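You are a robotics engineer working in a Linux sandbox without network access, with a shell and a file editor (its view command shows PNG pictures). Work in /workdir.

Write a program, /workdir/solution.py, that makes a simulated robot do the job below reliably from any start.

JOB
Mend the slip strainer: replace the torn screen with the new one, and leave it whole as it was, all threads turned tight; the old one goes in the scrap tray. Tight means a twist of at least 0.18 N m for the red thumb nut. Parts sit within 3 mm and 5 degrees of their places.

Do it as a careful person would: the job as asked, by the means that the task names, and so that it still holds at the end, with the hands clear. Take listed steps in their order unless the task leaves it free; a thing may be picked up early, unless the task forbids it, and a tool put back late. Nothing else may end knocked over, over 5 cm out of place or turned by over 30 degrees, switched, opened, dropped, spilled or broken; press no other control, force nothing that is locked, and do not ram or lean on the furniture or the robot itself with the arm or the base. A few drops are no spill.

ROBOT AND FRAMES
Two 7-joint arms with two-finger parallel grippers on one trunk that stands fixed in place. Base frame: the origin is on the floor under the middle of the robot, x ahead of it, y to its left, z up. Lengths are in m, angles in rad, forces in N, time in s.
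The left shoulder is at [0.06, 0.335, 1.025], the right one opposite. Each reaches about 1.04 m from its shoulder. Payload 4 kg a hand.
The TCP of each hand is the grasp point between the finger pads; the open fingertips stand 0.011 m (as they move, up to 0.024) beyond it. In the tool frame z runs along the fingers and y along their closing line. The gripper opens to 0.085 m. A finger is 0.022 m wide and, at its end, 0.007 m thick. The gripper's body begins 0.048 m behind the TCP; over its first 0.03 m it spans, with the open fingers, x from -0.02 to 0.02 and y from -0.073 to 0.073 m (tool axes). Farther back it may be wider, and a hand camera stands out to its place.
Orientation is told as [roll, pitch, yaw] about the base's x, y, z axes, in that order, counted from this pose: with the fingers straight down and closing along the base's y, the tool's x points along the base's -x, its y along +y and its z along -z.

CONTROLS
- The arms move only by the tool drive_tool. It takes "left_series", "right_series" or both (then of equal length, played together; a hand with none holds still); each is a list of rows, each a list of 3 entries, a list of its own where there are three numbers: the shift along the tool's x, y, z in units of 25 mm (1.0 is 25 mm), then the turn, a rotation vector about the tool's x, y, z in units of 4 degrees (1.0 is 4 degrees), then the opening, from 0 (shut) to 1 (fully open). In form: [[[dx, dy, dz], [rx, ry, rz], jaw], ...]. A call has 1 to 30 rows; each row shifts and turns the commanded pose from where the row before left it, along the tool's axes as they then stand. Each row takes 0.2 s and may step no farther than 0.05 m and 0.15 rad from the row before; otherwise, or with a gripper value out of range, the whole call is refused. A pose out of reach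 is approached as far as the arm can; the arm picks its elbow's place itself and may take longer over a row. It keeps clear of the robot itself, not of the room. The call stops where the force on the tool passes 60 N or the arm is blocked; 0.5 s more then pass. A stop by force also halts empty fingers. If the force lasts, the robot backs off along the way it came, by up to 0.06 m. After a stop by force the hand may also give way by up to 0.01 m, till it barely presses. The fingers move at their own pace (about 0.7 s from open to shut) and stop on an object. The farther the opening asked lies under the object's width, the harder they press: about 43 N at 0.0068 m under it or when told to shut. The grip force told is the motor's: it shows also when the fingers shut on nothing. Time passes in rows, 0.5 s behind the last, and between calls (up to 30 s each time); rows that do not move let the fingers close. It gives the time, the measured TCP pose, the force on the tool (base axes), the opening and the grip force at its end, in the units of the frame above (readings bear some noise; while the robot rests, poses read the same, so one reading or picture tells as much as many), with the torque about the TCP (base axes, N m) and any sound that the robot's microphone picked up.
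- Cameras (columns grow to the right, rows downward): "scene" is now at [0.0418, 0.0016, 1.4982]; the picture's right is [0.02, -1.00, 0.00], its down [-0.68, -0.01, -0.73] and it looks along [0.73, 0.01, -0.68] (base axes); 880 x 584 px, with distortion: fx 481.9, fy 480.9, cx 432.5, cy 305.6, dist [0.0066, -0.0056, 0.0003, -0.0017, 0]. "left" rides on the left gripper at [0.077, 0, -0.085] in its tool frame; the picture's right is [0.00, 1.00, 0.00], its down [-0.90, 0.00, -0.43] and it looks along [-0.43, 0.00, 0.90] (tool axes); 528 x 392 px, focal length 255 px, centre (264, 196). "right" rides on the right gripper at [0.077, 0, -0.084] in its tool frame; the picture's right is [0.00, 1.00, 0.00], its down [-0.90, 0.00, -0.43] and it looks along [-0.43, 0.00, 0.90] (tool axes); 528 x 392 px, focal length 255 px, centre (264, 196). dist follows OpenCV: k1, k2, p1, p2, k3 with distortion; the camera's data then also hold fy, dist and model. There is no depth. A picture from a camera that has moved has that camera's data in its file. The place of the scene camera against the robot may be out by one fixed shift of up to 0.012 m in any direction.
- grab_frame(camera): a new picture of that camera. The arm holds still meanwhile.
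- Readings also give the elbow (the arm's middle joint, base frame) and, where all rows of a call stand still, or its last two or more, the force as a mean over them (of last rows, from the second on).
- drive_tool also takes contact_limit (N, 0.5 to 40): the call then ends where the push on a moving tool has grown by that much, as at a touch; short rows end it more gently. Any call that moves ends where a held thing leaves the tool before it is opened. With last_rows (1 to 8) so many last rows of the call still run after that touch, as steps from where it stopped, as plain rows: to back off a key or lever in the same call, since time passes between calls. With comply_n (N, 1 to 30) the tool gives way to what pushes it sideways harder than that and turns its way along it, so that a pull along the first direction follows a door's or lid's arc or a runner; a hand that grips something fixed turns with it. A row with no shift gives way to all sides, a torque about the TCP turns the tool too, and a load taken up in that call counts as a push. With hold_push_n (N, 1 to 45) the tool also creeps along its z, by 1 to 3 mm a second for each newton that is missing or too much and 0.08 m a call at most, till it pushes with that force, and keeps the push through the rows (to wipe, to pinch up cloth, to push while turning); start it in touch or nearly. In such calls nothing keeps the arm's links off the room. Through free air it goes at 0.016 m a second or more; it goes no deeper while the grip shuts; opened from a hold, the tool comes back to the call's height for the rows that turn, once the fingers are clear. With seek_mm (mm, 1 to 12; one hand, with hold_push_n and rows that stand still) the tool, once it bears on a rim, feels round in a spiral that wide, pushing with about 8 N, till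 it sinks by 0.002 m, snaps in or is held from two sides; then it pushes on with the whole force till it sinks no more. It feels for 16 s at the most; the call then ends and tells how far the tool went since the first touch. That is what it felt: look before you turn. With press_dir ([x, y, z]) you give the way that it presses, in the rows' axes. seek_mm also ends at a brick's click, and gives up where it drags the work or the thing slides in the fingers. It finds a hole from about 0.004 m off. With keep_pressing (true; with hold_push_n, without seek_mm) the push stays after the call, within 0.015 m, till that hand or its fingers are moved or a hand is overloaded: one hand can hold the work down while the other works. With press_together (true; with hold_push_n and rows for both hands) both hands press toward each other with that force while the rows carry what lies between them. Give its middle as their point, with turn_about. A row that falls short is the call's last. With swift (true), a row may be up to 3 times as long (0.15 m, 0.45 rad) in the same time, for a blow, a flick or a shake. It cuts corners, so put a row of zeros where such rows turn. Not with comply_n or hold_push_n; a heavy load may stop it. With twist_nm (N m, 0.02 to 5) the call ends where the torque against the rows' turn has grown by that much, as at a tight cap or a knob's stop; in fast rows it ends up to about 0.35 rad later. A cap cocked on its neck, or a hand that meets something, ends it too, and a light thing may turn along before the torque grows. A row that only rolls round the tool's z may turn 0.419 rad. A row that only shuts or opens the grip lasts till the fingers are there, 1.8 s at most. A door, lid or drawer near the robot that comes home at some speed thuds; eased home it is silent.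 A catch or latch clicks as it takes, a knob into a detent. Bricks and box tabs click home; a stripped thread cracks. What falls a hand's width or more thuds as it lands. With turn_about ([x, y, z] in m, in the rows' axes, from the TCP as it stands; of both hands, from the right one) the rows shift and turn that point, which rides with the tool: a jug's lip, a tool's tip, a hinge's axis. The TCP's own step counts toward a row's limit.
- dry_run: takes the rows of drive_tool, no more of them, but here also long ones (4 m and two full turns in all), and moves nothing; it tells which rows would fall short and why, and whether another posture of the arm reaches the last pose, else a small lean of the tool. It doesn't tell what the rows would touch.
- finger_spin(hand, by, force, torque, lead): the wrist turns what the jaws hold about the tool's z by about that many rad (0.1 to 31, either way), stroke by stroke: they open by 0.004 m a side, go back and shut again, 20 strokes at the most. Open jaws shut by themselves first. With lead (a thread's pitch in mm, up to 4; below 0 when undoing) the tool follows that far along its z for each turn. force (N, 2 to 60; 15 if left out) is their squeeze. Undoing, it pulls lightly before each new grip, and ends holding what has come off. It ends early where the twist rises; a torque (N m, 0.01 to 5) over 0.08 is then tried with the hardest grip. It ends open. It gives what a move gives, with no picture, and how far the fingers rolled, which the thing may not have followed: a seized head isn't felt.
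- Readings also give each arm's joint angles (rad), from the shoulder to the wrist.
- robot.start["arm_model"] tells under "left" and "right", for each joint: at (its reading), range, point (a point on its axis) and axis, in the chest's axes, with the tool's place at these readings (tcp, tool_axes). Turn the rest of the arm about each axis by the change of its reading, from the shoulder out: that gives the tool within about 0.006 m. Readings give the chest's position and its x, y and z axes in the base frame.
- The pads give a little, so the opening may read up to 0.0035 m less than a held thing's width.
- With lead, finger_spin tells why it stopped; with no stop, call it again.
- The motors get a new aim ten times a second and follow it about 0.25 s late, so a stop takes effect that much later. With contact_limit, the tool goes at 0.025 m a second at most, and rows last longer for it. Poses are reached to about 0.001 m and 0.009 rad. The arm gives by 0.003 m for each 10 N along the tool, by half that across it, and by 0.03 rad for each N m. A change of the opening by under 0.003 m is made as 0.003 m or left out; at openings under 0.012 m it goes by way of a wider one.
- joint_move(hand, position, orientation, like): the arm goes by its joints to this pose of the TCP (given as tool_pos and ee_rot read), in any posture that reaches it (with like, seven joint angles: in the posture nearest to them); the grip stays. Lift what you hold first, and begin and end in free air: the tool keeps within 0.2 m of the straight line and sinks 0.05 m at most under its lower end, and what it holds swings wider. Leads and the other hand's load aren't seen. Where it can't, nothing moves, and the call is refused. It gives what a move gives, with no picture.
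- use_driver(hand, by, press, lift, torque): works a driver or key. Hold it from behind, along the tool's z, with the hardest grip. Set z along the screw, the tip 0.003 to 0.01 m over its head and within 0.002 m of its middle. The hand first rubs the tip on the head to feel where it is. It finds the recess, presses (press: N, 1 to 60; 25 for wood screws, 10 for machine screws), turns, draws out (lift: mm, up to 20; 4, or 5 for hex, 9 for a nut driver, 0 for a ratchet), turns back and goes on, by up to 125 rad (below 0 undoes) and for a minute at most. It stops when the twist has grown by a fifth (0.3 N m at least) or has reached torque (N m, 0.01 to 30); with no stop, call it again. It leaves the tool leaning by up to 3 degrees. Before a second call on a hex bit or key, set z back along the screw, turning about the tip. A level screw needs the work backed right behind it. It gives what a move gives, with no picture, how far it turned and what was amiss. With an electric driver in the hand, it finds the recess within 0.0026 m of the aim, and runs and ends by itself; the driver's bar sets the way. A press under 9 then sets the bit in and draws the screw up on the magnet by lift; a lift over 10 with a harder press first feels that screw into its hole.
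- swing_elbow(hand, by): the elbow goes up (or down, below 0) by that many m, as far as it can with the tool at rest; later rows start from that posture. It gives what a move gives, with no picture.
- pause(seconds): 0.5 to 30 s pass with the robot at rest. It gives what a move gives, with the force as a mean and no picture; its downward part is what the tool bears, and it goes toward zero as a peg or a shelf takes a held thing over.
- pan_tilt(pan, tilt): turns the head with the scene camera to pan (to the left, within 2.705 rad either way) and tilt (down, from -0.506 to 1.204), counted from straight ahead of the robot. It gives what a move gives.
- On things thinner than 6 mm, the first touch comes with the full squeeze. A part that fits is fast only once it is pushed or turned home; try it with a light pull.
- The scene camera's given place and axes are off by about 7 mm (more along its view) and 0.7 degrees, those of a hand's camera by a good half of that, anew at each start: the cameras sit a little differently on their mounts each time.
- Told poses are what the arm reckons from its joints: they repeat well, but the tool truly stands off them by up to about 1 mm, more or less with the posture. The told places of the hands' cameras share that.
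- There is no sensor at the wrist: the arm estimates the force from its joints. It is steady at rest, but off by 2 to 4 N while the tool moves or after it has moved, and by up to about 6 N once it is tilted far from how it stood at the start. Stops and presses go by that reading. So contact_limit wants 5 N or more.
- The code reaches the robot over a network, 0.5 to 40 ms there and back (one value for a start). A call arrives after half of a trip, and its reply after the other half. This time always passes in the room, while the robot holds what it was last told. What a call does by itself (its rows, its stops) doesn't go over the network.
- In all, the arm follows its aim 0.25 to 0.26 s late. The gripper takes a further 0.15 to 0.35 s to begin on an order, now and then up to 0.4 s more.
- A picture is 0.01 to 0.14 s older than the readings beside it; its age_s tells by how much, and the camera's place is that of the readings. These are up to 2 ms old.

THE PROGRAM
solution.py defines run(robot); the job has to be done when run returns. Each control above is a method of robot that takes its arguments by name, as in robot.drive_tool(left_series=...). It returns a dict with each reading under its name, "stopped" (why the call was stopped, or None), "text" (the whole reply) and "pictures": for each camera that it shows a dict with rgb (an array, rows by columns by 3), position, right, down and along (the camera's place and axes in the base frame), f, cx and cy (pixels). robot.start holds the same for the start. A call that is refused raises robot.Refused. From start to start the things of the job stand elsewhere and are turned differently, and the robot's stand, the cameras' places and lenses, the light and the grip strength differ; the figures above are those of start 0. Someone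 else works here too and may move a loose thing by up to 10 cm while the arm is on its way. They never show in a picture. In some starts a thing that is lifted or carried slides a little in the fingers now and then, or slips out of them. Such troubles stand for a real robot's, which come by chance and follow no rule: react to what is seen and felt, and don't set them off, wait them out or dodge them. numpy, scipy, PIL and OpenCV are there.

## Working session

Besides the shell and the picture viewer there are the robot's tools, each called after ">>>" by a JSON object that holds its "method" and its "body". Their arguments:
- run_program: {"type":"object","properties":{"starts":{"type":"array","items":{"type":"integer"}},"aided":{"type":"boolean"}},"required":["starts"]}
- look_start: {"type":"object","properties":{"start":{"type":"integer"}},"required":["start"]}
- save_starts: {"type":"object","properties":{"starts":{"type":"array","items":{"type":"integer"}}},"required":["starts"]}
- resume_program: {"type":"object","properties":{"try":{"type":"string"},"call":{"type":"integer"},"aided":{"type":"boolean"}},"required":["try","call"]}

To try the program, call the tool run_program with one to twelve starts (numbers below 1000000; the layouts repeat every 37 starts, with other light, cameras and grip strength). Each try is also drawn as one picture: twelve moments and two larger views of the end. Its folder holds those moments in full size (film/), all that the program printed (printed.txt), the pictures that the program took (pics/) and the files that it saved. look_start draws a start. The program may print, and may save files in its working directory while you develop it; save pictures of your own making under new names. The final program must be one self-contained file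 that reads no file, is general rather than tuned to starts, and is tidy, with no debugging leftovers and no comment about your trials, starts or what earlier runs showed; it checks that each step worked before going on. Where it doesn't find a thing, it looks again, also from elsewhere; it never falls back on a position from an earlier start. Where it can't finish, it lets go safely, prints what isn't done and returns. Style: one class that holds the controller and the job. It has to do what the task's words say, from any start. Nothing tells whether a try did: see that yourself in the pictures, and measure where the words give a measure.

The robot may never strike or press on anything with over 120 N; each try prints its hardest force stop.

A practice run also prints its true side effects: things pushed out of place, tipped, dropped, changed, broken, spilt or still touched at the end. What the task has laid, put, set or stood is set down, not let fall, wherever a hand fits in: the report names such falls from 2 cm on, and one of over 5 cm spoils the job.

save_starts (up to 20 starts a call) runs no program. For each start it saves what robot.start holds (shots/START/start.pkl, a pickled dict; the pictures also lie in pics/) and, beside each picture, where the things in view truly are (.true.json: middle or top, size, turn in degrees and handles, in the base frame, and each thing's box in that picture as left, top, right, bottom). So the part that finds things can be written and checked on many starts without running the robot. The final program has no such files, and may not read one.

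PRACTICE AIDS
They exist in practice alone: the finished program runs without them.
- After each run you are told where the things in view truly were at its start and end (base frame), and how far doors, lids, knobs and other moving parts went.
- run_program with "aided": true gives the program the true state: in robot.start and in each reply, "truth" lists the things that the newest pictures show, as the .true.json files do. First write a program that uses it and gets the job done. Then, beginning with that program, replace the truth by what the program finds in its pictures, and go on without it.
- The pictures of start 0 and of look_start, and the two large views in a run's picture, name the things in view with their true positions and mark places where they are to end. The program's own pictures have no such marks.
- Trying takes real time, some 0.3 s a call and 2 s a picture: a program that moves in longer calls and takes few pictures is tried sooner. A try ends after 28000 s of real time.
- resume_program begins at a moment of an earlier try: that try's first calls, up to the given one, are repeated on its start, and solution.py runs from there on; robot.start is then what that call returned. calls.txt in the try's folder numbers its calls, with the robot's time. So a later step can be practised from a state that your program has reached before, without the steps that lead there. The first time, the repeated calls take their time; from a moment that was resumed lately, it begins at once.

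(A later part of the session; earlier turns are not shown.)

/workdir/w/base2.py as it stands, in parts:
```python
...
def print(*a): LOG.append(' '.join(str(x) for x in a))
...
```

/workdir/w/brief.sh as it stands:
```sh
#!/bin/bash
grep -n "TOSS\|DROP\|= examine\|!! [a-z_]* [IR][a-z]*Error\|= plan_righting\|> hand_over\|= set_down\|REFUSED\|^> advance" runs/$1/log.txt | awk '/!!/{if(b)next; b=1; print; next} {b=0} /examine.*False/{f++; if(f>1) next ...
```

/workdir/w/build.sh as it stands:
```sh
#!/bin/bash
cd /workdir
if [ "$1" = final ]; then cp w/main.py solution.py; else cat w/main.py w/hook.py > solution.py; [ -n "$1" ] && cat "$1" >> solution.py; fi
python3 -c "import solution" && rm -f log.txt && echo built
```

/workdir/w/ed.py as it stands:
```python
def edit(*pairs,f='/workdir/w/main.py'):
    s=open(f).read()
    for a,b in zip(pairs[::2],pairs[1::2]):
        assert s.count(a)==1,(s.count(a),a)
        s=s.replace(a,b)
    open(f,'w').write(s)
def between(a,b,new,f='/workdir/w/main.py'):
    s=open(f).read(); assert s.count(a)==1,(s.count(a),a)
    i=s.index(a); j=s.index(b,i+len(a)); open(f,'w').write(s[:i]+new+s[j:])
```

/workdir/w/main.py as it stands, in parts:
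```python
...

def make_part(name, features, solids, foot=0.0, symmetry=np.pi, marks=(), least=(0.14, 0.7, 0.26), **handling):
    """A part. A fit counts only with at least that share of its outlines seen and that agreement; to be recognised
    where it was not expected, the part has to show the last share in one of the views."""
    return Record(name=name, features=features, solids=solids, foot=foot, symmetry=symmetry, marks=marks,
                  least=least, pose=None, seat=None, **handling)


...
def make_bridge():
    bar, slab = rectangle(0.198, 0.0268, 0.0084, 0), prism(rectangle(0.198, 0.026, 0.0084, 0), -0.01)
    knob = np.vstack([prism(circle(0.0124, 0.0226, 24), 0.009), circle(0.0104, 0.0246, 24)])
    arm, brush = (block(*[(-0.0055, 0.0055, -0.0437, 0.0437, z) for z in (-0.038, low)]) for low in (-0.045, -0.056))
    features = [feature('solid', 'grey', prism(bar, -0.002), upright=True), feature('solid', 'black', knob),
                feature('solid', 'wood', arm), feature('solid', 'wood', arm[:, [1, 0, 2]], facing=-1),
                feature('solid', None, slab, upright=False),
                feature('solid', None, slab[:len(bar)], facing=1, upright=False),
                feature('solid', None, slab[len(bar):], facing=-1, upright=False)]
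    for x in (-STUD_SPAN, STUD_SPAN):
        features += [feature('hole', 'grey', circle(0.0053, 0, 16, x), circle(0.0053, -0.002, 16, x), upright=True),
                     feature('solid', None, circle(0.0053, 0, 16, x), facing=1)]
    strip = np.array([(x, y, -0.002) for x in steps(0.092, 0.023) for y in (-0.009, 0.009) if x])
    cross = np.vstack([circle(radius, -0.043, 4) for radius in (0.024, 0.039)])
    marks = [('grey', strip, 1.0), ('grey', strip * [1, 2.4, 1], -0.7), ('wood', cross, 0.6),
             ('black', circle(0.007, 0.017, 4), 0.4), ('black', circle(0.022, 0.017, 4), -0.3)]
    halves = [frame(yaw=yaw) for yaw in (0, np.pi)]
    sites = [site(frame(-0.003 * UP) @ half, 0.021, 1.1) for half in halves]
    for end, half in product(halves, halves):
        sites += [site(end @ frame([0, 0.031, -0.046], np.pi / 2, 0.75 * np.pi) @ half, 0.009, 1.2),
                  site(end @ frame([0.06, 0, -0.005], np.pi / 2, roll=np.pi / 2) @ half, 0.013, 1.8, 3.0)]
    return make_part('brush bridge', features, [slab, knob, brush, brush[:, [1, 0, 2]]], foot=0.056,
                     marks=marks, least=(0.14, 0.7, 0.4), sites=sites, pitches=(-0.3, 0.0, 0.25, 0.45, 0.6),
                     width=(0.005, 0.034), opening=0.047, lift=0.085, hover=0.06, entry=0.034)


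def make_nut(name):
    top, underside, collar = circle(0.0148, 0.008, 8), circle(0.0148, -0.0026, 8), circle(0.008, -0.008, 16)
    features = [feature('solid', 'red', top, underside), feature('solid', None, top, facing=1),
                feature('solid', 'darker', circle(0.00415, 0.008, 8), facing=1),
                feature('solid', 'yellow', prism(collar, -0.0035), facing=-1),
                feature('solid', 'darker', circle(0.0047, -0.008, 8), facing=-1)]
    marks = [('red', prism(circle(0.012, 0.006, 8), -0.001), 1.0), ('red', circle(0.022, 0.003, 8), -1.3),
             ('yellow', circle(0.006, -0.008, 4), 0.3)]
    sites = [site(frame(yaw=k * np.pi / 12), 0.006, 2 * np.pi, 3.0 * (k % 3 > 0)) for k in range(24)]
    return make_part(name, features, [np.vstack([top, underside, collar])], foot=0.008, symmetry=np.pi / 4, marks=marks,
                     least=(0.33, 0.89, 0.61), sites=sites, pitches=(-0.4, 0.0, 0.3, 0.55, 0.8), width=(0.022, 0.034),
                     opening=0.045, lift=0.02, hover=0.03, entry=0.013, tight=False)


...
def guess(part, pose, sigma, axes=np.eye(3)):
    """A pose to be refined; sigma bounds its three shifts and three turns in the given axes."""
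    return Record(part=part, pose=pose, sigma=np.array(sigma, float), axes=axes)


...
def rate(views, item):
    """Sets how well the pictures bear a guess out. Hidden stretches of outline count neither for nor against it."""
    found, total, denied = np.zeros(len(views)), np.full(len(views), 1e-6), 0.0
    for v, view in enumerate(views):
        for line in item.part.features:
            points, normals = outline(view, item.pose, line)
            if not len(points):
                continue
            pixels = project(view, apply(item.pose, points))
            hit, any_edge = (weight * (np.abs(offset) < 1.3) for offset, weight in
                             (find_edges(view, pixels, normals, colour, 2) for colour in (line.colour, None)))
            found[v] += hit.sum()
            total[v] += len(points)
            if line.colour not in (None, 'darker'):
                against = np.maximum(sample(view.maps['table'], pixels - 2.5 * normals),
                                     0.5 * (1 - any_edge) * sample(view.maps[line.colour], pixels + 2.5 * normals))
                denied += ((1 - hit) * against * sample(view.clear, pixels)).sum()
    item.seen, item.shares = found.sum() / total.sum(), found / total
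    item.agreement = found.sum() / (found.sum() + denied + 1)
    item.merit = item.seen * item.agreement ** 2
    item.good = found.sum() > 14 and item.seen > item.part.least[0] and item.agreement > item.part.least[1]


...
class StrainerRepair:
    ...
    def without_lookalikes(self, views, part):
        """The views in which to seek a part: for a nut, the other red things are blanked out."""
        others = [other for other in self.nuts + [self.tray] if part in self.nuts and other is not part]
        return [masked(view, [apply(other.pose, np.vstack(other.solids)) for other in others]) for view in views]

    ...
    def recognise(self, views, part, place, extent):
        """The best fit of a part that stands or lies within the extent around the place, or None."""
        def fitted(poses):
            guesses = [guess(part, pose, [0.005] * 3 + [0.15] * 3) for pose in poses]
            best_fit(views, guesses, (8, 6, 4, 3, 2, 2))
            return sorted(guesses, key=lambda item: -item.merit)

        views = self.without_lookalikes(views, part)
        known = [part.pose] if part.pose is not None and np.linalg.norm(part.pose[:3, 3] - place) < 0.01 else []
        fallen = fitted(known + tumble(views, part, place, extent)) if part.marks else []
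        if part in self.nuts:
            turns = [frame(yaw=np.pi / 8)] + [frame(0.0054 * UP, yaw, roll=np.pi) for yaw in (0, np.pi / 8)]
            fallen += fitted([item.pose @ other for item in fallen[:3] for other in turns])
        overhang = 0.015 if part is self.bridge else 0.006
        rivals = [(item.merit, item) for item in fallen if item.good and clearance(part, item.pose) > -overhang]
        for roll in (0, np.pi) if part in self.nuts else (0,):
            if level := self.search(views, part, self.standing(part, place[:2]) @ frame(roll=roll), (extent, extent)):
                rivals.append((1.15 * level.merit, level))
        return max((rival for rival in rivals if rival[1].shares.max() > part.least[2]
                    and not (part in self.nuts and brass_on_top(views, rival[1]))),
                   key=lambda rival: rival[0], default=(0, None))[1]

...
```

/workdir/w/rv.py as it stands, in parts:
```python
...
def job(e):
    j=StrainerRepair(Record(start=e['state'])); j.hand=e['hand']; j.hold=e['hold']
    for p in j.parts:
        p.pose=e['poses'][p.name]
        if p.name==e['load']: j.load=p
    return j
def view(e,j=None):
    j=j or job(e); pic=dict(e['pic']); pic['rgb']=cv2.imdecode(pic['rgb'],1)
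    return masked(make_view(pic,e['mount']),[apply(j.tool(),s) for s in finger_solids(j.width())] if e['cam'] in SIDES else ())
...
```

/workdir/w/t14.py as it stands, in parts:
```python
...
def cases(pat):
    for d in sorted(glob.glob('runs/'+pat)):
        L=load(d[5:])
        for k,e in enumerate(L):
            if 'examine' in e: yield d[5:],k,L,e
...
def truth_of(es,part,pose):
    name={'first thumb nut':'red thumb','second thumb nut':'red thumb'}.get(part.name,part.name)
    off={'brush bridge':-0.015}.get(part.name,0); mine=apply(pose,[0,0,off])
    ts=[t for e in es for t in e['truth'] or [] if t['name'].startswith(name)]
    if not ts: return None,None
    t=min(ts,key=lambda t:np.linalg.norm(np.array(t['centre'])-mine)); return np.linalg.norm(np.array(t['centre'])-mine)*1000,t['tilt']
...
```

View /workdir/w/a.png

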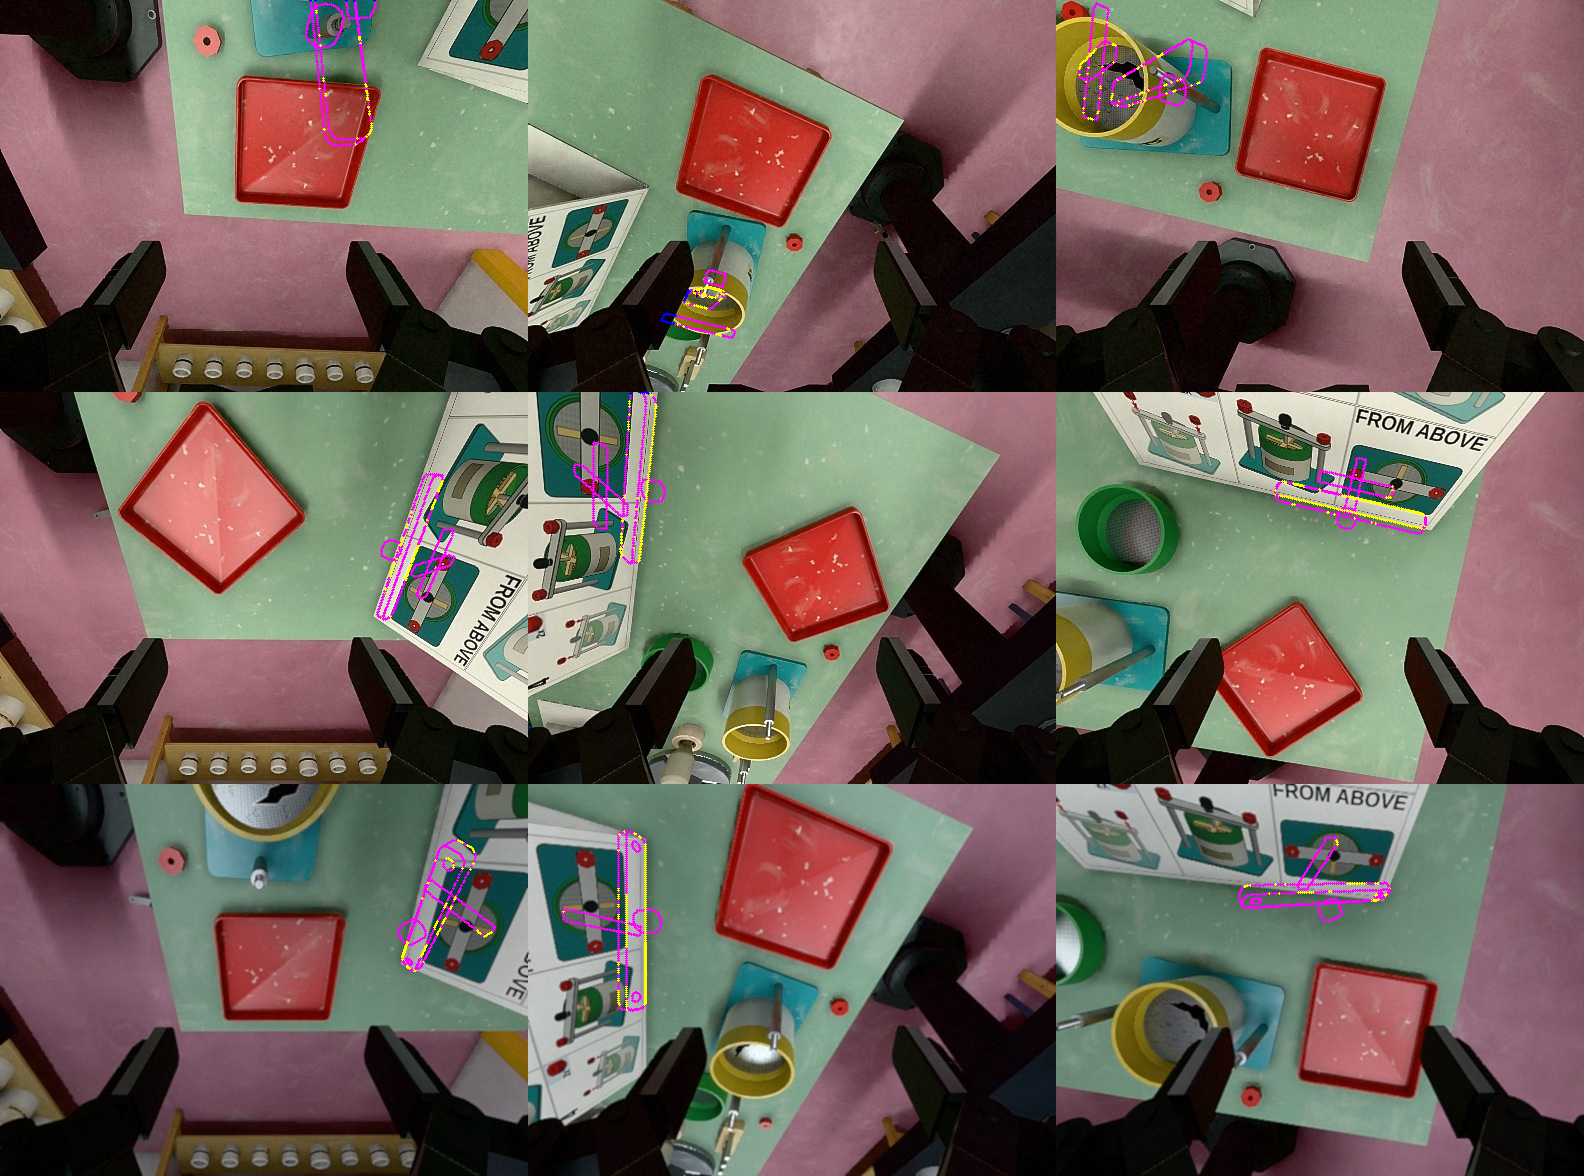

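```bash
cd /workdir/w; python3 - <<'EOF'
from ed import *
edit('least=(0.14, 0.7, 0.26), **handling','least=(0.14, 0.7, 0.24), **handling',
'least=(0.14, 0.7, 0.4)','least=(0.14, 0.7, 0.36)','least=(0.33, 0.89, 0.61)','least=(0.33, 0.89, 0.58)',
'''    where it was not expected, the part has to show the last share in one of the views."""''',
'''    where it was not expected, the part has to reach the last figure as its merit in one of the views."""''',
'''    item.merit = item.seen * item.agreement ** 2
''','''    item.merit, item.best_merit = (share * item.agreement ** 2 for share in (item.seen, item.shares.max()))
''','rival[1].shares.max() > part.least[2]','rival[1].best_merit > part.least[2]')
EOF
cd ..; cat > w/t41.py <<'EOF'
from t14 import *
from collections import defaultdict
R=defaultdict(list)
for d,k,L,e in cases('0[23]*'):
    x=e['examine']; p,p0=e['after'].get(x['part']),e['poses'][x['part']]
    if p is None or (p0 is not None and np.allclose(p,p0)): continue
    j=job(e); part=next(q for q in j.parts if q.name==x['part']); es=L[k-2:k+1]
    g=guess(part,p,[0]*6); V=j.without_lookalikes([view(a) for a in es],part); rate(V,g); err=truth_of(es,part,p)[0]
    if err is not None: R[part.name.split()[-1],bool(err<6)].append((round(float(g.best_merit),2),round(float(g.shares.max()),2),d[-4:]))
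for key in sorted(R):
    v=sorted(R[key]); print(key,len(v),v[:8] if key[1] else v[-6:])
EOF
python3 w/t41.py
```

```text
Traceback (most recent call last):
  File "/workdir/w/t41.py", line 4, in <module>
    for d,k,L,e in cases('0[23]*'):
                   ~~~~~^^^^^^^^^^
  File "/workdir/w/t14.py", line 5, in cases
    L=load(d[5:])
  File "/workdir/w/rv.py", line 8, in load
    L=pickle.load(open('runs/'+d+'/log.pkl','rb'))
                  ~~~~^^^^^^^^^^^^^^^^^^^^^^^^^^^
FileNotFoundError: [Errno 2] No such file or directory: 'runs/023_start2000/log.pkl'
```

```bash
cd /workdir; sed -i "s/for d in sorted(glob.glob('runs\/'+pat)):/for d in [x[:-8] for x in sorted(glob.glob('runs\/'+pat+'\/log.pkl'))]:/" w/t14.py; time python3 w/t41.py
```

```text
('bridge', False) 21 [(0.29, 0.38, '1029'), (0.29, 0.42, '1086'), (0.3, 0.4, '1080'), (0.3, 0.43, '1087'), (0.3, 0.44, '1087'), (0.45, 0.55, '1002')]
('bridge', True) 172 [(0.48, 0.57, '1027'), (0.59, 0.63, '1002'), (0.59, 0.65, '1002'), (0.62, 0.67, '1032'), (0.62, 0.67, '1085'), (0.63, 0.68, '1085'), (0.64, 0.67, '1082'), (0.64, 0.67, '1085')]
('nut', False) 73 [(0.47, 0.52, '1026'), (0.5, 0.52, '1031'), (0.5, 0.55, '1031'), (0.5, 0.55, '1031'), (0.52, 0.56, '1032'), (0.55, 0.59, '1031')]
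('nut', True) 79 [(0.45, 0.47, '1040'), (0.53, 0.54, '1034'), (0.61, 0.62, '1036'), (0.63, 0.64, '1036'), (0.64, 0.65, '1036'), (0.64, 0.65, '1036'), (0.64, 0.65, '1036'), (0.67, 0.68, '1040')]
('screen', True) 12 [(0.76, 0.82, '1035'), (0.78, 0.81, '1035'), (0.86, 0.86, '1034'), (0.86, 0.87, '1032'), (0.86, 0.87, '1032'), (0.89, 0.9, '1034'), (0.91, 0.91, '1034'), (0.91, 0.92, '1034')]
real	1m7.440s
user	1m7.050s
sys	0m0.419s
```

```bash
cd /workdir; cat w/drops.py; cp w/main.py w/main_v8.py; awk 'length>120' w/main.py; w/build.sh w/drops.py
```

```text
DROPS = {'nut': 0.35, 'bridge': 0.5, 'screen': 0.7}
built
```

>>> {"method": "run_program", "body": {"starts": [1088,1089,1090,1091,1092,1093,1094,1095], "aided": true}}

```text
start 1088: the program ran to its end; ended at 1474 s after 494 calls; force stops 0; side effects: mend nut is still touched; picture: runs/032_start1088/film.png
truly, at the start (base frame, m): strainer stand middle [0.62, 0.105, 0.811], turned -92.0 degrees; new screen middle [0.788, 0.207, 0.76], turned -144.0 degrees; brush bridge middle [0.62, 0.105, 0.853], turned -92.0 degrees; red thumb nut middle [0.622, 0.19, 0.876], turned -92.0 degrees; red thumb nut middle [0.617, 0.02, 0.876], turned -92.0 degrees; torn screen middle [0.62, 0.105, 0.827], turned -92.0 degrees; mend scrap top [0.7, -0.178, 0.744], turned -90.0 degrees; square rod middle [0.655, 0.374, 0.781], turned -90.0 degrees; square rod middle [0.655, 0.41, 0.781], turned -90.0 degrees; square rod middle [0.655, 0.446, 0.781], turned -90.0 degrees; rod block middle [0.655, 0.41, 0.752], turned -90.0 degrees; upturned bud vase middle [0.795, 0.41, 0.799], turned -90.0 degrees; bisque collar middle [0.795, 0.41, 0.755], turned -90.0 degrees
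truly, at the end (base frame, m): strainer stand middle [0.62, 0.105, 0.811], turned -92.0 degrees; new screen middle [0.788, 0.207, 0.76], turned -144.0 degrees; brush bridge middle [0.661, 0.278, 0.781], turned 14.0 degrees; red thumb nut middle [0.582, 0.369, 0.748], turned 14.0 degrees; red thumb nut middle [0.362, 0.608, 1.012], turned 86.0 degrees; torn screen middle [0.62, 0.105, 0.827], turned -92.0 degrees; mend scrap top [0.7, -0.178, 0.744], turned -90.0 degrees; square rod middle [0.655, 0.446, 0.781], turned -90.0 degrees; square rod middle [0.655, 0.41, 0.781], turned -90.0 degrees
Trying again: the first thumb nut slipped out of the fingers.
Trying again: the brush bridge slipped out of the fingers.
Stopped: the first thumb nut cannot be set down. Not done: torn screen into the scrap tray; new screen into the strainer; brush bridge back on; first thumb nut tight; second thumb nut tight.
While withdrawing: the first thumb nut slipped out of the fingers.
calls 494 time 1474 cpu 67

start 1089: the program ran to its end; ended at 1629 s after 532 calls; force stops 0; side effects: none; picture: runs/032_start1089/film.png
truly, at the start (base frame, m): strainer stand middle [0.596, 0.223, 0.811], turned -85.0 degrees; new screen middle [0.767, 0.252, 0.76], turned 81.0 degrees; brush bridge middle [0.596, 0.223, 0.853], turned -85.0 degrees; red thumb nut middle [0.588, 0.307, 0.876], turned -85.0 degrees; red thumb nut middle [0.603, 0.138, 0.876], turned -85.0 degrees; torn screen middle [0.596, 0.223, 0.827], turned -85.0 degrees; mend scrap top [0.654, -0.051, 0.744], turned -145.0 degrees; square rod middle [0.605, 0.424, 0.781], turned -90.0 degrees; square rod middle [0.605, 0.46, 0.781], turned -90.0 degrees; square rod middle [0.605, 0.496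, 0.781], turned -90.0 degrees; rod block middle [0.605, 0.46, 0.752], turned -90.0 degrees; upturned bud vase middle [0.745, 0.46, 0.799], turned -90.0 degrees; bisque collar middle [0.745, 0.46, 0.755], turned -90.0 degrees
truly, at the end (base frame, m): strainer stand middle [0.595, 0.223, 0.811], turned -85.0 degrees; new screen middle [0.594, 0.224, 0.827], turned 86.0 degrees; brush bridge middle [0.595, 0.222, 0.853], turned -85.0 degrees; red thumb nut middle [0.587, 0.308, 0.876], turned 66.0 degrees; red thumb nut middle [0.602, 0.138, 0.876], turned 77.0 degrees; torn screen middle [0.654, -0.051, 0.764], turned -130.0 degrees; mend scrap top [0.654, -0.051, 0.744], turned -145.0 degrees; square rod middle [0.605, 0.496, 0.781], turned -90.0 degrees; square rod middle [0.605, 0.46, 0.781], turned -90.0 degrees; square rod middle [0.605, 0.424, 0.781], turned -90.0 degrees; rod block middle [0.605, 0.46, 0.752], turned -90.0 degrees
Trying again: the second thumb nut slipped out of the fingers.
Trying again: the brush bridge slipped out of the fingers.
Trying again: the second thumb nut slipped out of the fingers.
The strainer is mended and the torn screen lies in the scrap tray.
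calls 532 time 1629 cpu 72

start 1090: the program ran to its end; ended at 1747 s after 564 calls; force stops 0; side effects: none; picture: runs/032_start1090/film.png
truly, at the start (base frame, m): strainer stand middle [0.666, 0.057, 0.811], turned -86.0 degrees; new screen middle [0.832, 0.039, 0.76], turned 113.0 degrees; brush bridge middle [0.666, 0.057, 0.853], turned -86.0 degrees; red thumb nut middle [0.66, 0.142, 0.876], turned -86.0 degrees; red thumb nut middle [0.672, -0.027, 0.876], turned -86.0 degrees; torn screen middle [0.666, 0.057, 0.827], turned -86.0 degrees; mend scrap top [0.688, -0.206, 0.744], turned 110.0 degrees; square rod middle [0.655, 0.274, 0.781], turned -90.0 degrees; square rod middle [0.655, 0.31, 0.781], turned -90.0 degrees; scrap tray middle [0.688, -0.206, 0.754], turned 110.0 degrees; square rod middle [0.655, 0.346, 0.781], turned -90.0 degrees
truly, at the end (base frame, m): strainer stand middle [0.665, 0.057, 0.811], turned -86.0 degrees; new screen middle [0.665, 0.057, 0.827], turned 110.0 degrees; brush bridge middle [0.665, 0.058, 0.853], turned -86.0 degrees; red thumb nut middle [0.659, 0.142, 0.876], turned -2.0 degrees; red thumb nut middle [0.67, -0.028, 0.876], turned -16.0 degrees; torn screen middle [0.688, -0.206, 0.764], turned -82.0 degrees; mend scrap top [0.688, -0.206, 0.744], turned 110.0 degrees
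Trying again: the torn screen slipped out of the fingers.
Trying again: the second thumb nut slipped out of the fingers.
The strainer is mended and the torn screen lies in the scrap tray.
calls 564 time 1747 cpu 71

start 1091: the program ran to its end; ended at 535 s after 147 calls; force stops 0; side effects: mend nut on the floor; picture: runs/032_start1091/film.png
truly, at the start (base frame, m): strainer stand middle [0.644, 0.16, 0.811], turned -97.0 degrees; new screen middle [0.813, 0.135, 0.76], turned 173.0 degrees; brush bridge middle [0.644, 0.16, 0.853], turned -97.0 degrees; red thumb nut middle [0.654, 0.244, 0.876], turned -97.0 degrees; red thumb nut middle [0.634, 0.076, 0.876], turned -97.0 degrees; torn screen middle [0.644, 0.16, 0.827], turned -97.0 degrees; mend scrap top [0.7, -0.128, 0.744], turned -90.0 degrees
truly, at the end (base frame, m): strainer stand middle [0.644, 0.16, 0.811], turned -97.0 degrees; new screen middle [0.813, 0.135, 0.76], turned 173.0 degrees; brush bridge middle [0.644, 0.16, 0.853], turned -97.0 degrees; red thumb nut middle [0.654, 0.244, 0.876], turned -97.0 degrees; red thumb nut middle [0.306, -0.068, 0.008], turned 22.0 degrees; torn screen middle [0.644, 0.16, 0.827], turned -97.0 degrees; mend scrap top [0.7, -0.128, 0.744], turned -90.0 degrees; square rod middle [0.655, 0.496, 0.781], turned -90.0 degrees; square rod middle [0.655, 0.46, 0.781], turned -90.0 degrees; square rod middle [0.655, 0.424, 0.781], turned -90.0 degrees; rod block middle [0.655, 0.46, 0.752], turned -90.0 degrees
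Trying again: the first thumb nut slipped out of the fingers.
Stopped: the first thumb nut is nowhere to be seen. Not done: torn screen into the scrap tray; new screen into the strainer; brush bridge back on; first thumb nut tight; second thumb nut tight.
calls 147 time 535 cpu 44

start 1092: the program ran to its end; ended at 1645 s after 539 calls; force stops 0; side effects: none; picture: runs/032_start1092/film.png
truly, at the start (base frame, m): strainer stand middle [0.652, 0.095, 0.811], turned -94.0 degrees; new screen middle [0.817, 0.024, 0.76], turned -26.0 degrees; brush bridge middle [0.652, 0.095, 0.853], turned -94.0 degrees; red thumb nut middle [0.658, 0.179, 0.876], turned -94.0 degrees; red thumb nut middle [0.647, 0.01, 0.876], turned -94.0 degrees; torn screen middle [0.652, 0.095, 0.827], turned -94.0 degrees; mend scrap top [0.718, -0.168, 0.744], turned 84.0 degrees; square rod middle [0.655, 0.274, 0.781], turned -90.0 degrees; square rod middle [0.655, 0.31, 0.781], turned -90.0 degrees; square rod middle [0.655, 0.346, 0.781], turned -90.0 degrees
truly, at the end (base frame, m): strainer stand middle [0.652, 0.095, 0.811], turned -93.0 degrees; new screen middle [0.652, 0.095, 0.827], turned -26.0 degrees; brush bridge middle [0.653, 0.096, 0.853], turned -93.0 degrees; red thumb nut middle [0.657, 0.18, 0.876], turned 96.0 degrees; red thumb nut middle [0.647, 0.01, 0.876], turned -81.0 degrees; torn screen middle [0.718, -0.167, 0.764], turned -107.0 degrees; mend scrap top [0.718, -0.168, 0.744], turned 84.0 degrees
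Trying again: the second thumb nut slipped out of the fingers.
The strainer is mended and the torn screen lies in the scrap tray.
calls 539 time 1645 cpu 66

start 1093: the program ran to its end; ended at 1567 s after 493 calls; force stops 0; side effects: none; picture: runs/032_start1093/film.png
truly, at the start (base frame, m): strainer stand middle [0.67, 0.2, 0.811], turned -90.0 degrees; new screen middle [0.831, 0.092, 0.76], turned -92.0 degrees; brush bridge middle [0.67, 0.2, 0.853], turned -90.0 degrees; red thumb nut middle [0.67, 0.285, 0.876], turned -90.0 degrees; red thumb nut middle [0.671, 0.115, 0.876], turned -90.0 degrees; torn screen middle [0.67, 0.2, 0.827], turned -90.0 degrees; mend scrap top [0.642, -0.106, 0.744], turned -89.0 degrees; square rod middle [0.655, 0.374, 0.781], turned -90.0 degrees; square rod middle [0.655, 0.41, 0.781], turned -90.0 degrees; square rod middle [0.655, 0.446, 0.781], turned -90.0 degrees; rod block middle [0.655, 0.41, 0.752], turned -90.0 degrees
truly, at the end (base frame, m): strainer stand middle [0.67, 0.2, 0.811], turned -90.0 degrees; new screen middle [0.671, 0.199, 0.827], turned -143.0 degrees; brush bridge middle [0.67, 0.199, 0.853], turned -90.0 degrees; red thumb nut middle [0.669, 0.285, 0.876], turned -52.0 degrees; red thumb nut middle [0.67, 0.115, 0.876], turned -83.0 degrees; torn screen middle [0.641, -0.105, 0.764], turned -135.0 degrees; mend scrap top [0.642, -0.106, 0.744], turned -89.0 degrees; square rod middle [0.655, 0.446, 0.781], turned -90.0 degrees; square rod middle [0.655, 0.41, 0.781], turned -90.0 degrees
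Trying again: the second thumb nut slipped out of the fingers.
Trying again: the torn screen slipped out of the fingers.
Trying again: the new screen slipped out of the fingers.
The strainer is mended and the torn screen lies in the scrap tray.
calls 493 time 1567 cpu 67

start 1094: the program ran to its end; ended at 2213 s after 795 calls; force stops 0; side effects: mend torn was dropped, not set down; picture: runs/032_start1094/film.png
truly, at the start (base frame, m): strainer stand middle [0.693, -0.015, 0.811], turned -95.0 degrees; new screen middle [0.717, 0.236, 0.76], turned 168.0 degrees; brush bridge middle [0.693, -0.015, 0.853], turned -95.0 degrees; red thumb nut middle [0.701, 0.07, 0.876], turned -95.0 degrees; red thumb nut middle [0.685, -0.1, 0.876], turned -95.0 degrees; torn screen middle [0.693, -0.015, 0.827], turned -95.0 degrees; mend scrap top [0.65, -0.228, 0.744], turned -90.0 degrees; square rod middle [0.605, 0.324, 0.781], turned -90.0 degrees; square rod middle [0.605, 0.36, 0.781], turned -90.0 degrees; square rod middle [0.605, 0.396, 0.781], turned -90.0 degrees; rod block middle [0.605, 0.36, 0.752], turned -90.0 degrees; upturned bud vase middle [0.745, 0.36, 0.799], turned -90.0 degrees; bisque collar middle [0.745, 0.36, 0.755], turned -90.0 degrees
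truly, at the end (base frame, m): strainer stand middle [0.699, -0.013, 0.811], turned -98.0 degrees; new screen middle [0.697, -0.013, 0.827], turned -46.0 degrees; brush bridge middle [0.698, -0.012, 0.853], turned -98.0 degrees; red thumb nut middle [0.711, 0.072, 0.876], turned 48.0 degrees; red thumb nut middle [0.686, -0.097, 0.876], turned -28.0 degrees; torn screen middle [0.651, -0.225, 0.764], turned -165.0 degrees; mend scrap top [0.65, -0.228, 0.744], turned -90.0 degrees; square rod middle [0.605, 0.396, 0.781], turned -90.0 degrees; square rod middle [0.605, 0.36, 0.781], turned -90.0 degrees; rod block middle [0.605, 0.36, 0.752], turned -90.0 degrees; square rod middle [0.605, 0.324, 0.781], turned -90.0 degrees
Trying again: the first thumb nut slipped out of the fingers.
Trying again: the second thumb nut slipped out of the fingers.
Trying again: the brush bridge slipped out of the fingers.
Trying again: the torn screen slipped out of the fingers.
Trying again: the new screen slipped out of the fingers.
Trying again: the brush bridge slipped out of the fingers.
Trying again: the left hand does not reach its goal.
Trying again: the brush bridge slipped out of the fingers.
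Trying again: the first thumb nut slipped out of the fingers.
The strainer is mended and the torn screen lies in the scrap tray.
calls 795 time 2213 cpu 153

start 1095: the program ran to its end; ended at 503 s after 141 calls; force stops 0; side effects: mend nut on the floor; picture: runs/032_start1095/film.png
truly, at the start (base frame, m): strainer stand middle [0.591, 0.127, 0.811], turned -80.0 degrees; new screen middle [0.818, 0.257, 0.76], turned 94.0 degrees; brush bridge middle [0.591, 0.127, 0.853], turned -80.0 degrees; red thumb nut middle [0.576, 0.21, 0.876], turned -80.0 degrees; red thumb nut middle [0.605, 0.043, 0.876], turned -80.0 degrees; torn screen middle [0.591, 0.127, 0.827], turned -80.0 degrees; mend scrap top [0.673, -0.125, 0.744], turned -89.0 degrees; scrap tray middle [0.673, -0.125, 0.754], turned -89.0 degrees; square rod middle [0.605, 0.374, 0.781], turned -90.0 degrees; square rod middle [0.605, 0.41, 0.781], turned -90.0 degrees
truly, at the end (base frame, m): strainer stand middle [0.591, 0.127, 0.811], turned -80.0 degrees; new screen middle [0.818, 0.257, 0.76], turned 94.0 degrees; brush bridge middle [0.591, 0.127, 0.853], turned -80.0 degrees; red thumb nut middle [0.605, 0.043, 0.876], turned -80.0 degrees; torn screen middle [0.591, 0.127, 0.827], turned -80.0 degrees; mend scrap top [0.673, -0.125, 0.744], turned -89.0 degrees; square rod middle [0.605, 0.446, 0.781], turned -90.0 degrees; square rod middle [0.605, 0.41, 0.781], turned -90.0 degrees; square rod middle [0.605, 0.374, 0.781], turned -90.0 degrees; rod block middle [0.605, 0.41, 0.752], turned -90.0 degrees
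Trying again: the first thumb nut slipped out of the fingers.
Stopped: the first thumb nut is nowhere to be seen. Not done: torn screen into the scrap tray; new screen into the strainer; brush bridge back on; first thumb nut tight; second thumb nut tight.
calls 141 time 504 cpu 46
```

```bash
cd /workdir; w/brief.sh 032_start1088 160 | head -50; for s in 1091 1095; do echo == $s; grep -B14 -A3 "DROP" runs/032_start$s/log.txt | grep -v "\. fit" | cut -c1-170; done
```

```text
49:> advance first nut table
107: DROP first nut
109: !! set_down  the first nut slipped out of the fingers
126: = examine first nut True [0.5806 0.0209 0.7480 y-29 l0.0] ERR [1.6, 6.9, -14.0] yaw 2.0 tilt 90 
141: = examine first nut True [0.5793 0.0154 0.7643 y54 l90.2] ERR [0.3, 1.4, 2.3] yaw -5.2 tilt 90 
142:> advance second nut table
224: = set_down True 
231:> advance brush bridge table
267: DROP brush bridge
269: !! set_down  the brush bridge slipped out of the fingers
284: = examine brush bridge True [0.6207 0.1068 0.8677 y89 l0.6] ERR [-0.4, 1.7, -0.3] yaw 0.8 tilt 0 
296: = examine brush bridge True [0.6208 0.1066 0.8684 y89 l0.3] ERR [-0.3, 1.5, 0.4] yaw 0.7 tilt 0 
297:> advance brush bridge table
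356: = set_down True 
363:> advance first nut table
369: = plan_righting left lean 2.37 
402: > hand_over first nut
445: > hand_over first nut
487: > hand_over first nut
527: > hand_over first nut
566: > hand_over first nut
606: > hand_over first nut
644: !! place RuntimeError the first nut cannot be set down
657: > hand_over first nut
704: > hand_over first nut
746: > hand_over first nut
785: > hand_over first nut
825: > hand_over first nut
857: !! hand_over  the first nut slipped out of the fingers
== 1091
    #58 drive_ l3  t 267 [0.6342 0.0746 0.8982] [-0.   -0.    2.42] F [ 0.  2. -2.] w 0.0456 j7 0.24  
  = straddle None [0.6345 0.0754 0.8803 y59 l0.0] ERR [0.5, 0.4, -1.7] yaw 0.6 tilt 0 (0.1s)
  #59 finger l {'by': -31, 'force': 30, 'torque': 0.6, 'lead': -1.25} t 310 [0.6341 0.0749 0.9056] [ 0.   -0.   -0.55] F [-0.  2. -1.] w 0.0276 j7 -2.77 it has come off i
  #60 drive_ l5  t 311 [0.6342 0.0749 0.9058] [ 0.   -0.   -0.55] F [-0.  2. -1.] w 0.0276 j7 -2.77  
  > place first thumb nut table
    #61 drive_ l6  t 313 [0.6339 0.0755 0.9239] [ 0.   -0.   -0.55] F [-0.  1.  0.] w 0.0276 j7 -2.78  
    #62 look left (pic 13)
    = watch_load [0.6344 0.0745 0.9046 y-31 l1.0] ERR [0.4, -0.5, -2.4] yaw 0.1 tilt 0 hold [-0.0009 -0.0006  0.0193] (0.2s)
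    = plan brush bridge table left lean 0.00 [0.7200 0.3400 0.7960 y180 l0.0] (0.3s)
    = choose_goal table [0.5700 -0.0200 0.7480 y0 l0.0] (0.5s)
    > set_down first thumb nut table
      #63 drive_ l30  t 320 [0.5925 0.0134 0.9235] [0.   0.01 1.99] F [0. 1. 0.] w 0.0276 j7 0.51  
      DROP first thumb nut
      #64 drive_ l13  t 324 [0.585  0.0033 0.9234] [-0.    0.01  1.37] F [ 0.  2. -1.] w 0.0000 j7 1.06  heard: thud, thud, thud
      !! set_down InterruptedError the first thumb nut slipped out of the fingers
    !! place InterruptedError the first thumb nut slipped out of the fingers
== 1095
    #53 drive_ l3  t 261 [0.5761 0.2113 0.8986] [-0.01  0.    2.61] F [-0.  0. -0.] w 0.0456 j7 0.24  
    #54 drive_ l3  t 262 [0.5753 0.2114 0.8986] [0.   0.   2.61] F [0. 1. 0.] w 0.0456 j7 0.25  
  = straddle None [0.5754 0.2107 0.8806 y-92 l0.0] ERR [-0.6, 0.7, -1.4] yaw 0.1 tilt 0 (0.1s)
  #55 finger l {'by': -31, 'force': 30, 'torque': 0.6, 'lead': -1.25} t 305 [0.5746 0.2109 0.9076] [-0.   -0.   -0.02] F [-1.  1. -0.] w 0.0296 j7 -2.92 it has come off i
  #56 drive_ l5  t 306 [0.5746 0.2109 0.9075] [-0.    0.   -0.02] F [-1.  0. -0.] w 0.0296 j7 -2.92  
  > place first thumb nut table
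    #57 drive_ l6  t 308 [0.5746 0.2108 0.9255] [-0.   -0.   -0.02] F [-0.  1.  0.] w 0.0296 j7 -2.93  
    #58 look left (pic 13)
    = watch_load [0.5742 0.2096 0.9068 y-15 l0.7] ERR [-1.8, -1.4, -0.2] yaw 1.0 tilt 1 hold [ 0.0004 -0.0011  0.0187] (0.1s)
    = plan brush bridge table left lean 0.00 [0.6900 0.2800 0.7960 y-75 l0.0] (0.3s)
    = choose_goal table [0.5600 0.3000 0.7480 y30 l0.0] (0.4s)
    > set_down first thumb nut table
      DROP first thumb nut
      #59 drive_ l18  t 313 [0.5711 0.2314 0.9252] [-0.01  0.   -1.27] F [-0. -0.  0.] w 0.0000 j7 -1.81  heard: thud, thud, thud, thud
      !! set_down InterruptedError the first thumb nut slipped out of the fingers
    !! place InterruptedError the first thumb nut slipped out of the fingers
```

```bash
cd /workdir; w/brief.sh 032_start1094 150 | awk '/examine.*True/{e++; if(e%2==1) next} {print}' | head -70
```

```text
48:> advance first nut table
105: DROP first nut
107: !! set_down  the first nut slipped out of the fingers
140: = examine first nut True [0.6055 -0.0826 0.7480 y-38 l0.0] ERR [0.5, 0.4, 0.0] yaw 1.4 tilt 0 
141:> advance second nut table
196: DROP second nut
198: !! set_down  the second nut slipped out of the fingers
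232: = examine second nut True [0.6590 0.0536 0.7560 y-18 l0.0] ERR [1.0, -0.4, 0.0] yaw 3.1 tilt 0 
233:> advance brush bridge table
272: DROP brush bridge
274: !! set_down  the brush bridge slipped out of the fingers
306: = examine brush bridge True [0.6392 0.1350 0.8000 y171 l7.2] ERR [1.3, -0.5, 0.1] yaw 0.2 tilt 7 
307:> advance brush bridge table
362: = set_down True 
369:> advance second nut table
437: = set_down True 
444:> advance torn screen tray
488: DROP torn screen
490: !! set_down  the torn screen slipped out of the fingers
518: = examine torn screen True [0.6514 -0.2243 0.7640 y0 l0.0] ERR [0.4, 0.7, 0.0] yaw -0.0 tilt 0 
519:> advance new screen seat
559: DROP new screen
561: !! set_down  the new screen slipped out of the fingers
589: = examine new screen True [0.6006 0.0600 0.7659 y-69 l6.9] ERR [1.6, -1.0, -1.1] yaw 0.0 tilt 8 
590:> advance new screen seat
650: = set_down True 
657:> advance brush bridge seat
698: DROP brush bridge
700: !! set_down  the brush bridge slipped out of the fingers
728: = examine brush bridge True [0.7064 -0.0808 0.8532 y59 l83.1] ERR [-0.2, -0.4, 0.4] yaw 37.7 tilt 83 
729:> advance brush bridge seat
733: = plan_righting right lean 1.57 
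764: > hand_over brush bridge
831: = set_down True 
838:> advance brush bridge seat
896: = set_down False 
906: !! set_down  the left hand does not reach its goal
909:> advance brush bridge table
943: = set_down True 
950:> advance brush bridge seat
999: = set_down False 
1028: = set_down True 
1035:> advance brush bridge seat
1076: !! set_down  the brush bridge slipped out of the fingers
1108: = examine brush bridge True [0.6433 0.2021 0.7960 y61 l0.0] ERR [1.3, 0.1, 0.0] yaw 0.4 tilt 0 
1109:> advance brush bridge seat
1178: = set_down True 
1185:> advance second nut seat
1248: = set_down True 
1255:> advance second nut seat
1334:> advance first nut seat
1372: DROP first nut
1374: !! set_down  the first nut slipped out of the fingers
1410: = examine first nut True [0.6570 -0.0920 0.7560 y-34 l0.0] ERR [0.0, -0.0, 0.0] yaw 1.1 tilt 0 
1411:> advance first nut seat
1473: = set_down True 
1480:> advance first nut seat
```

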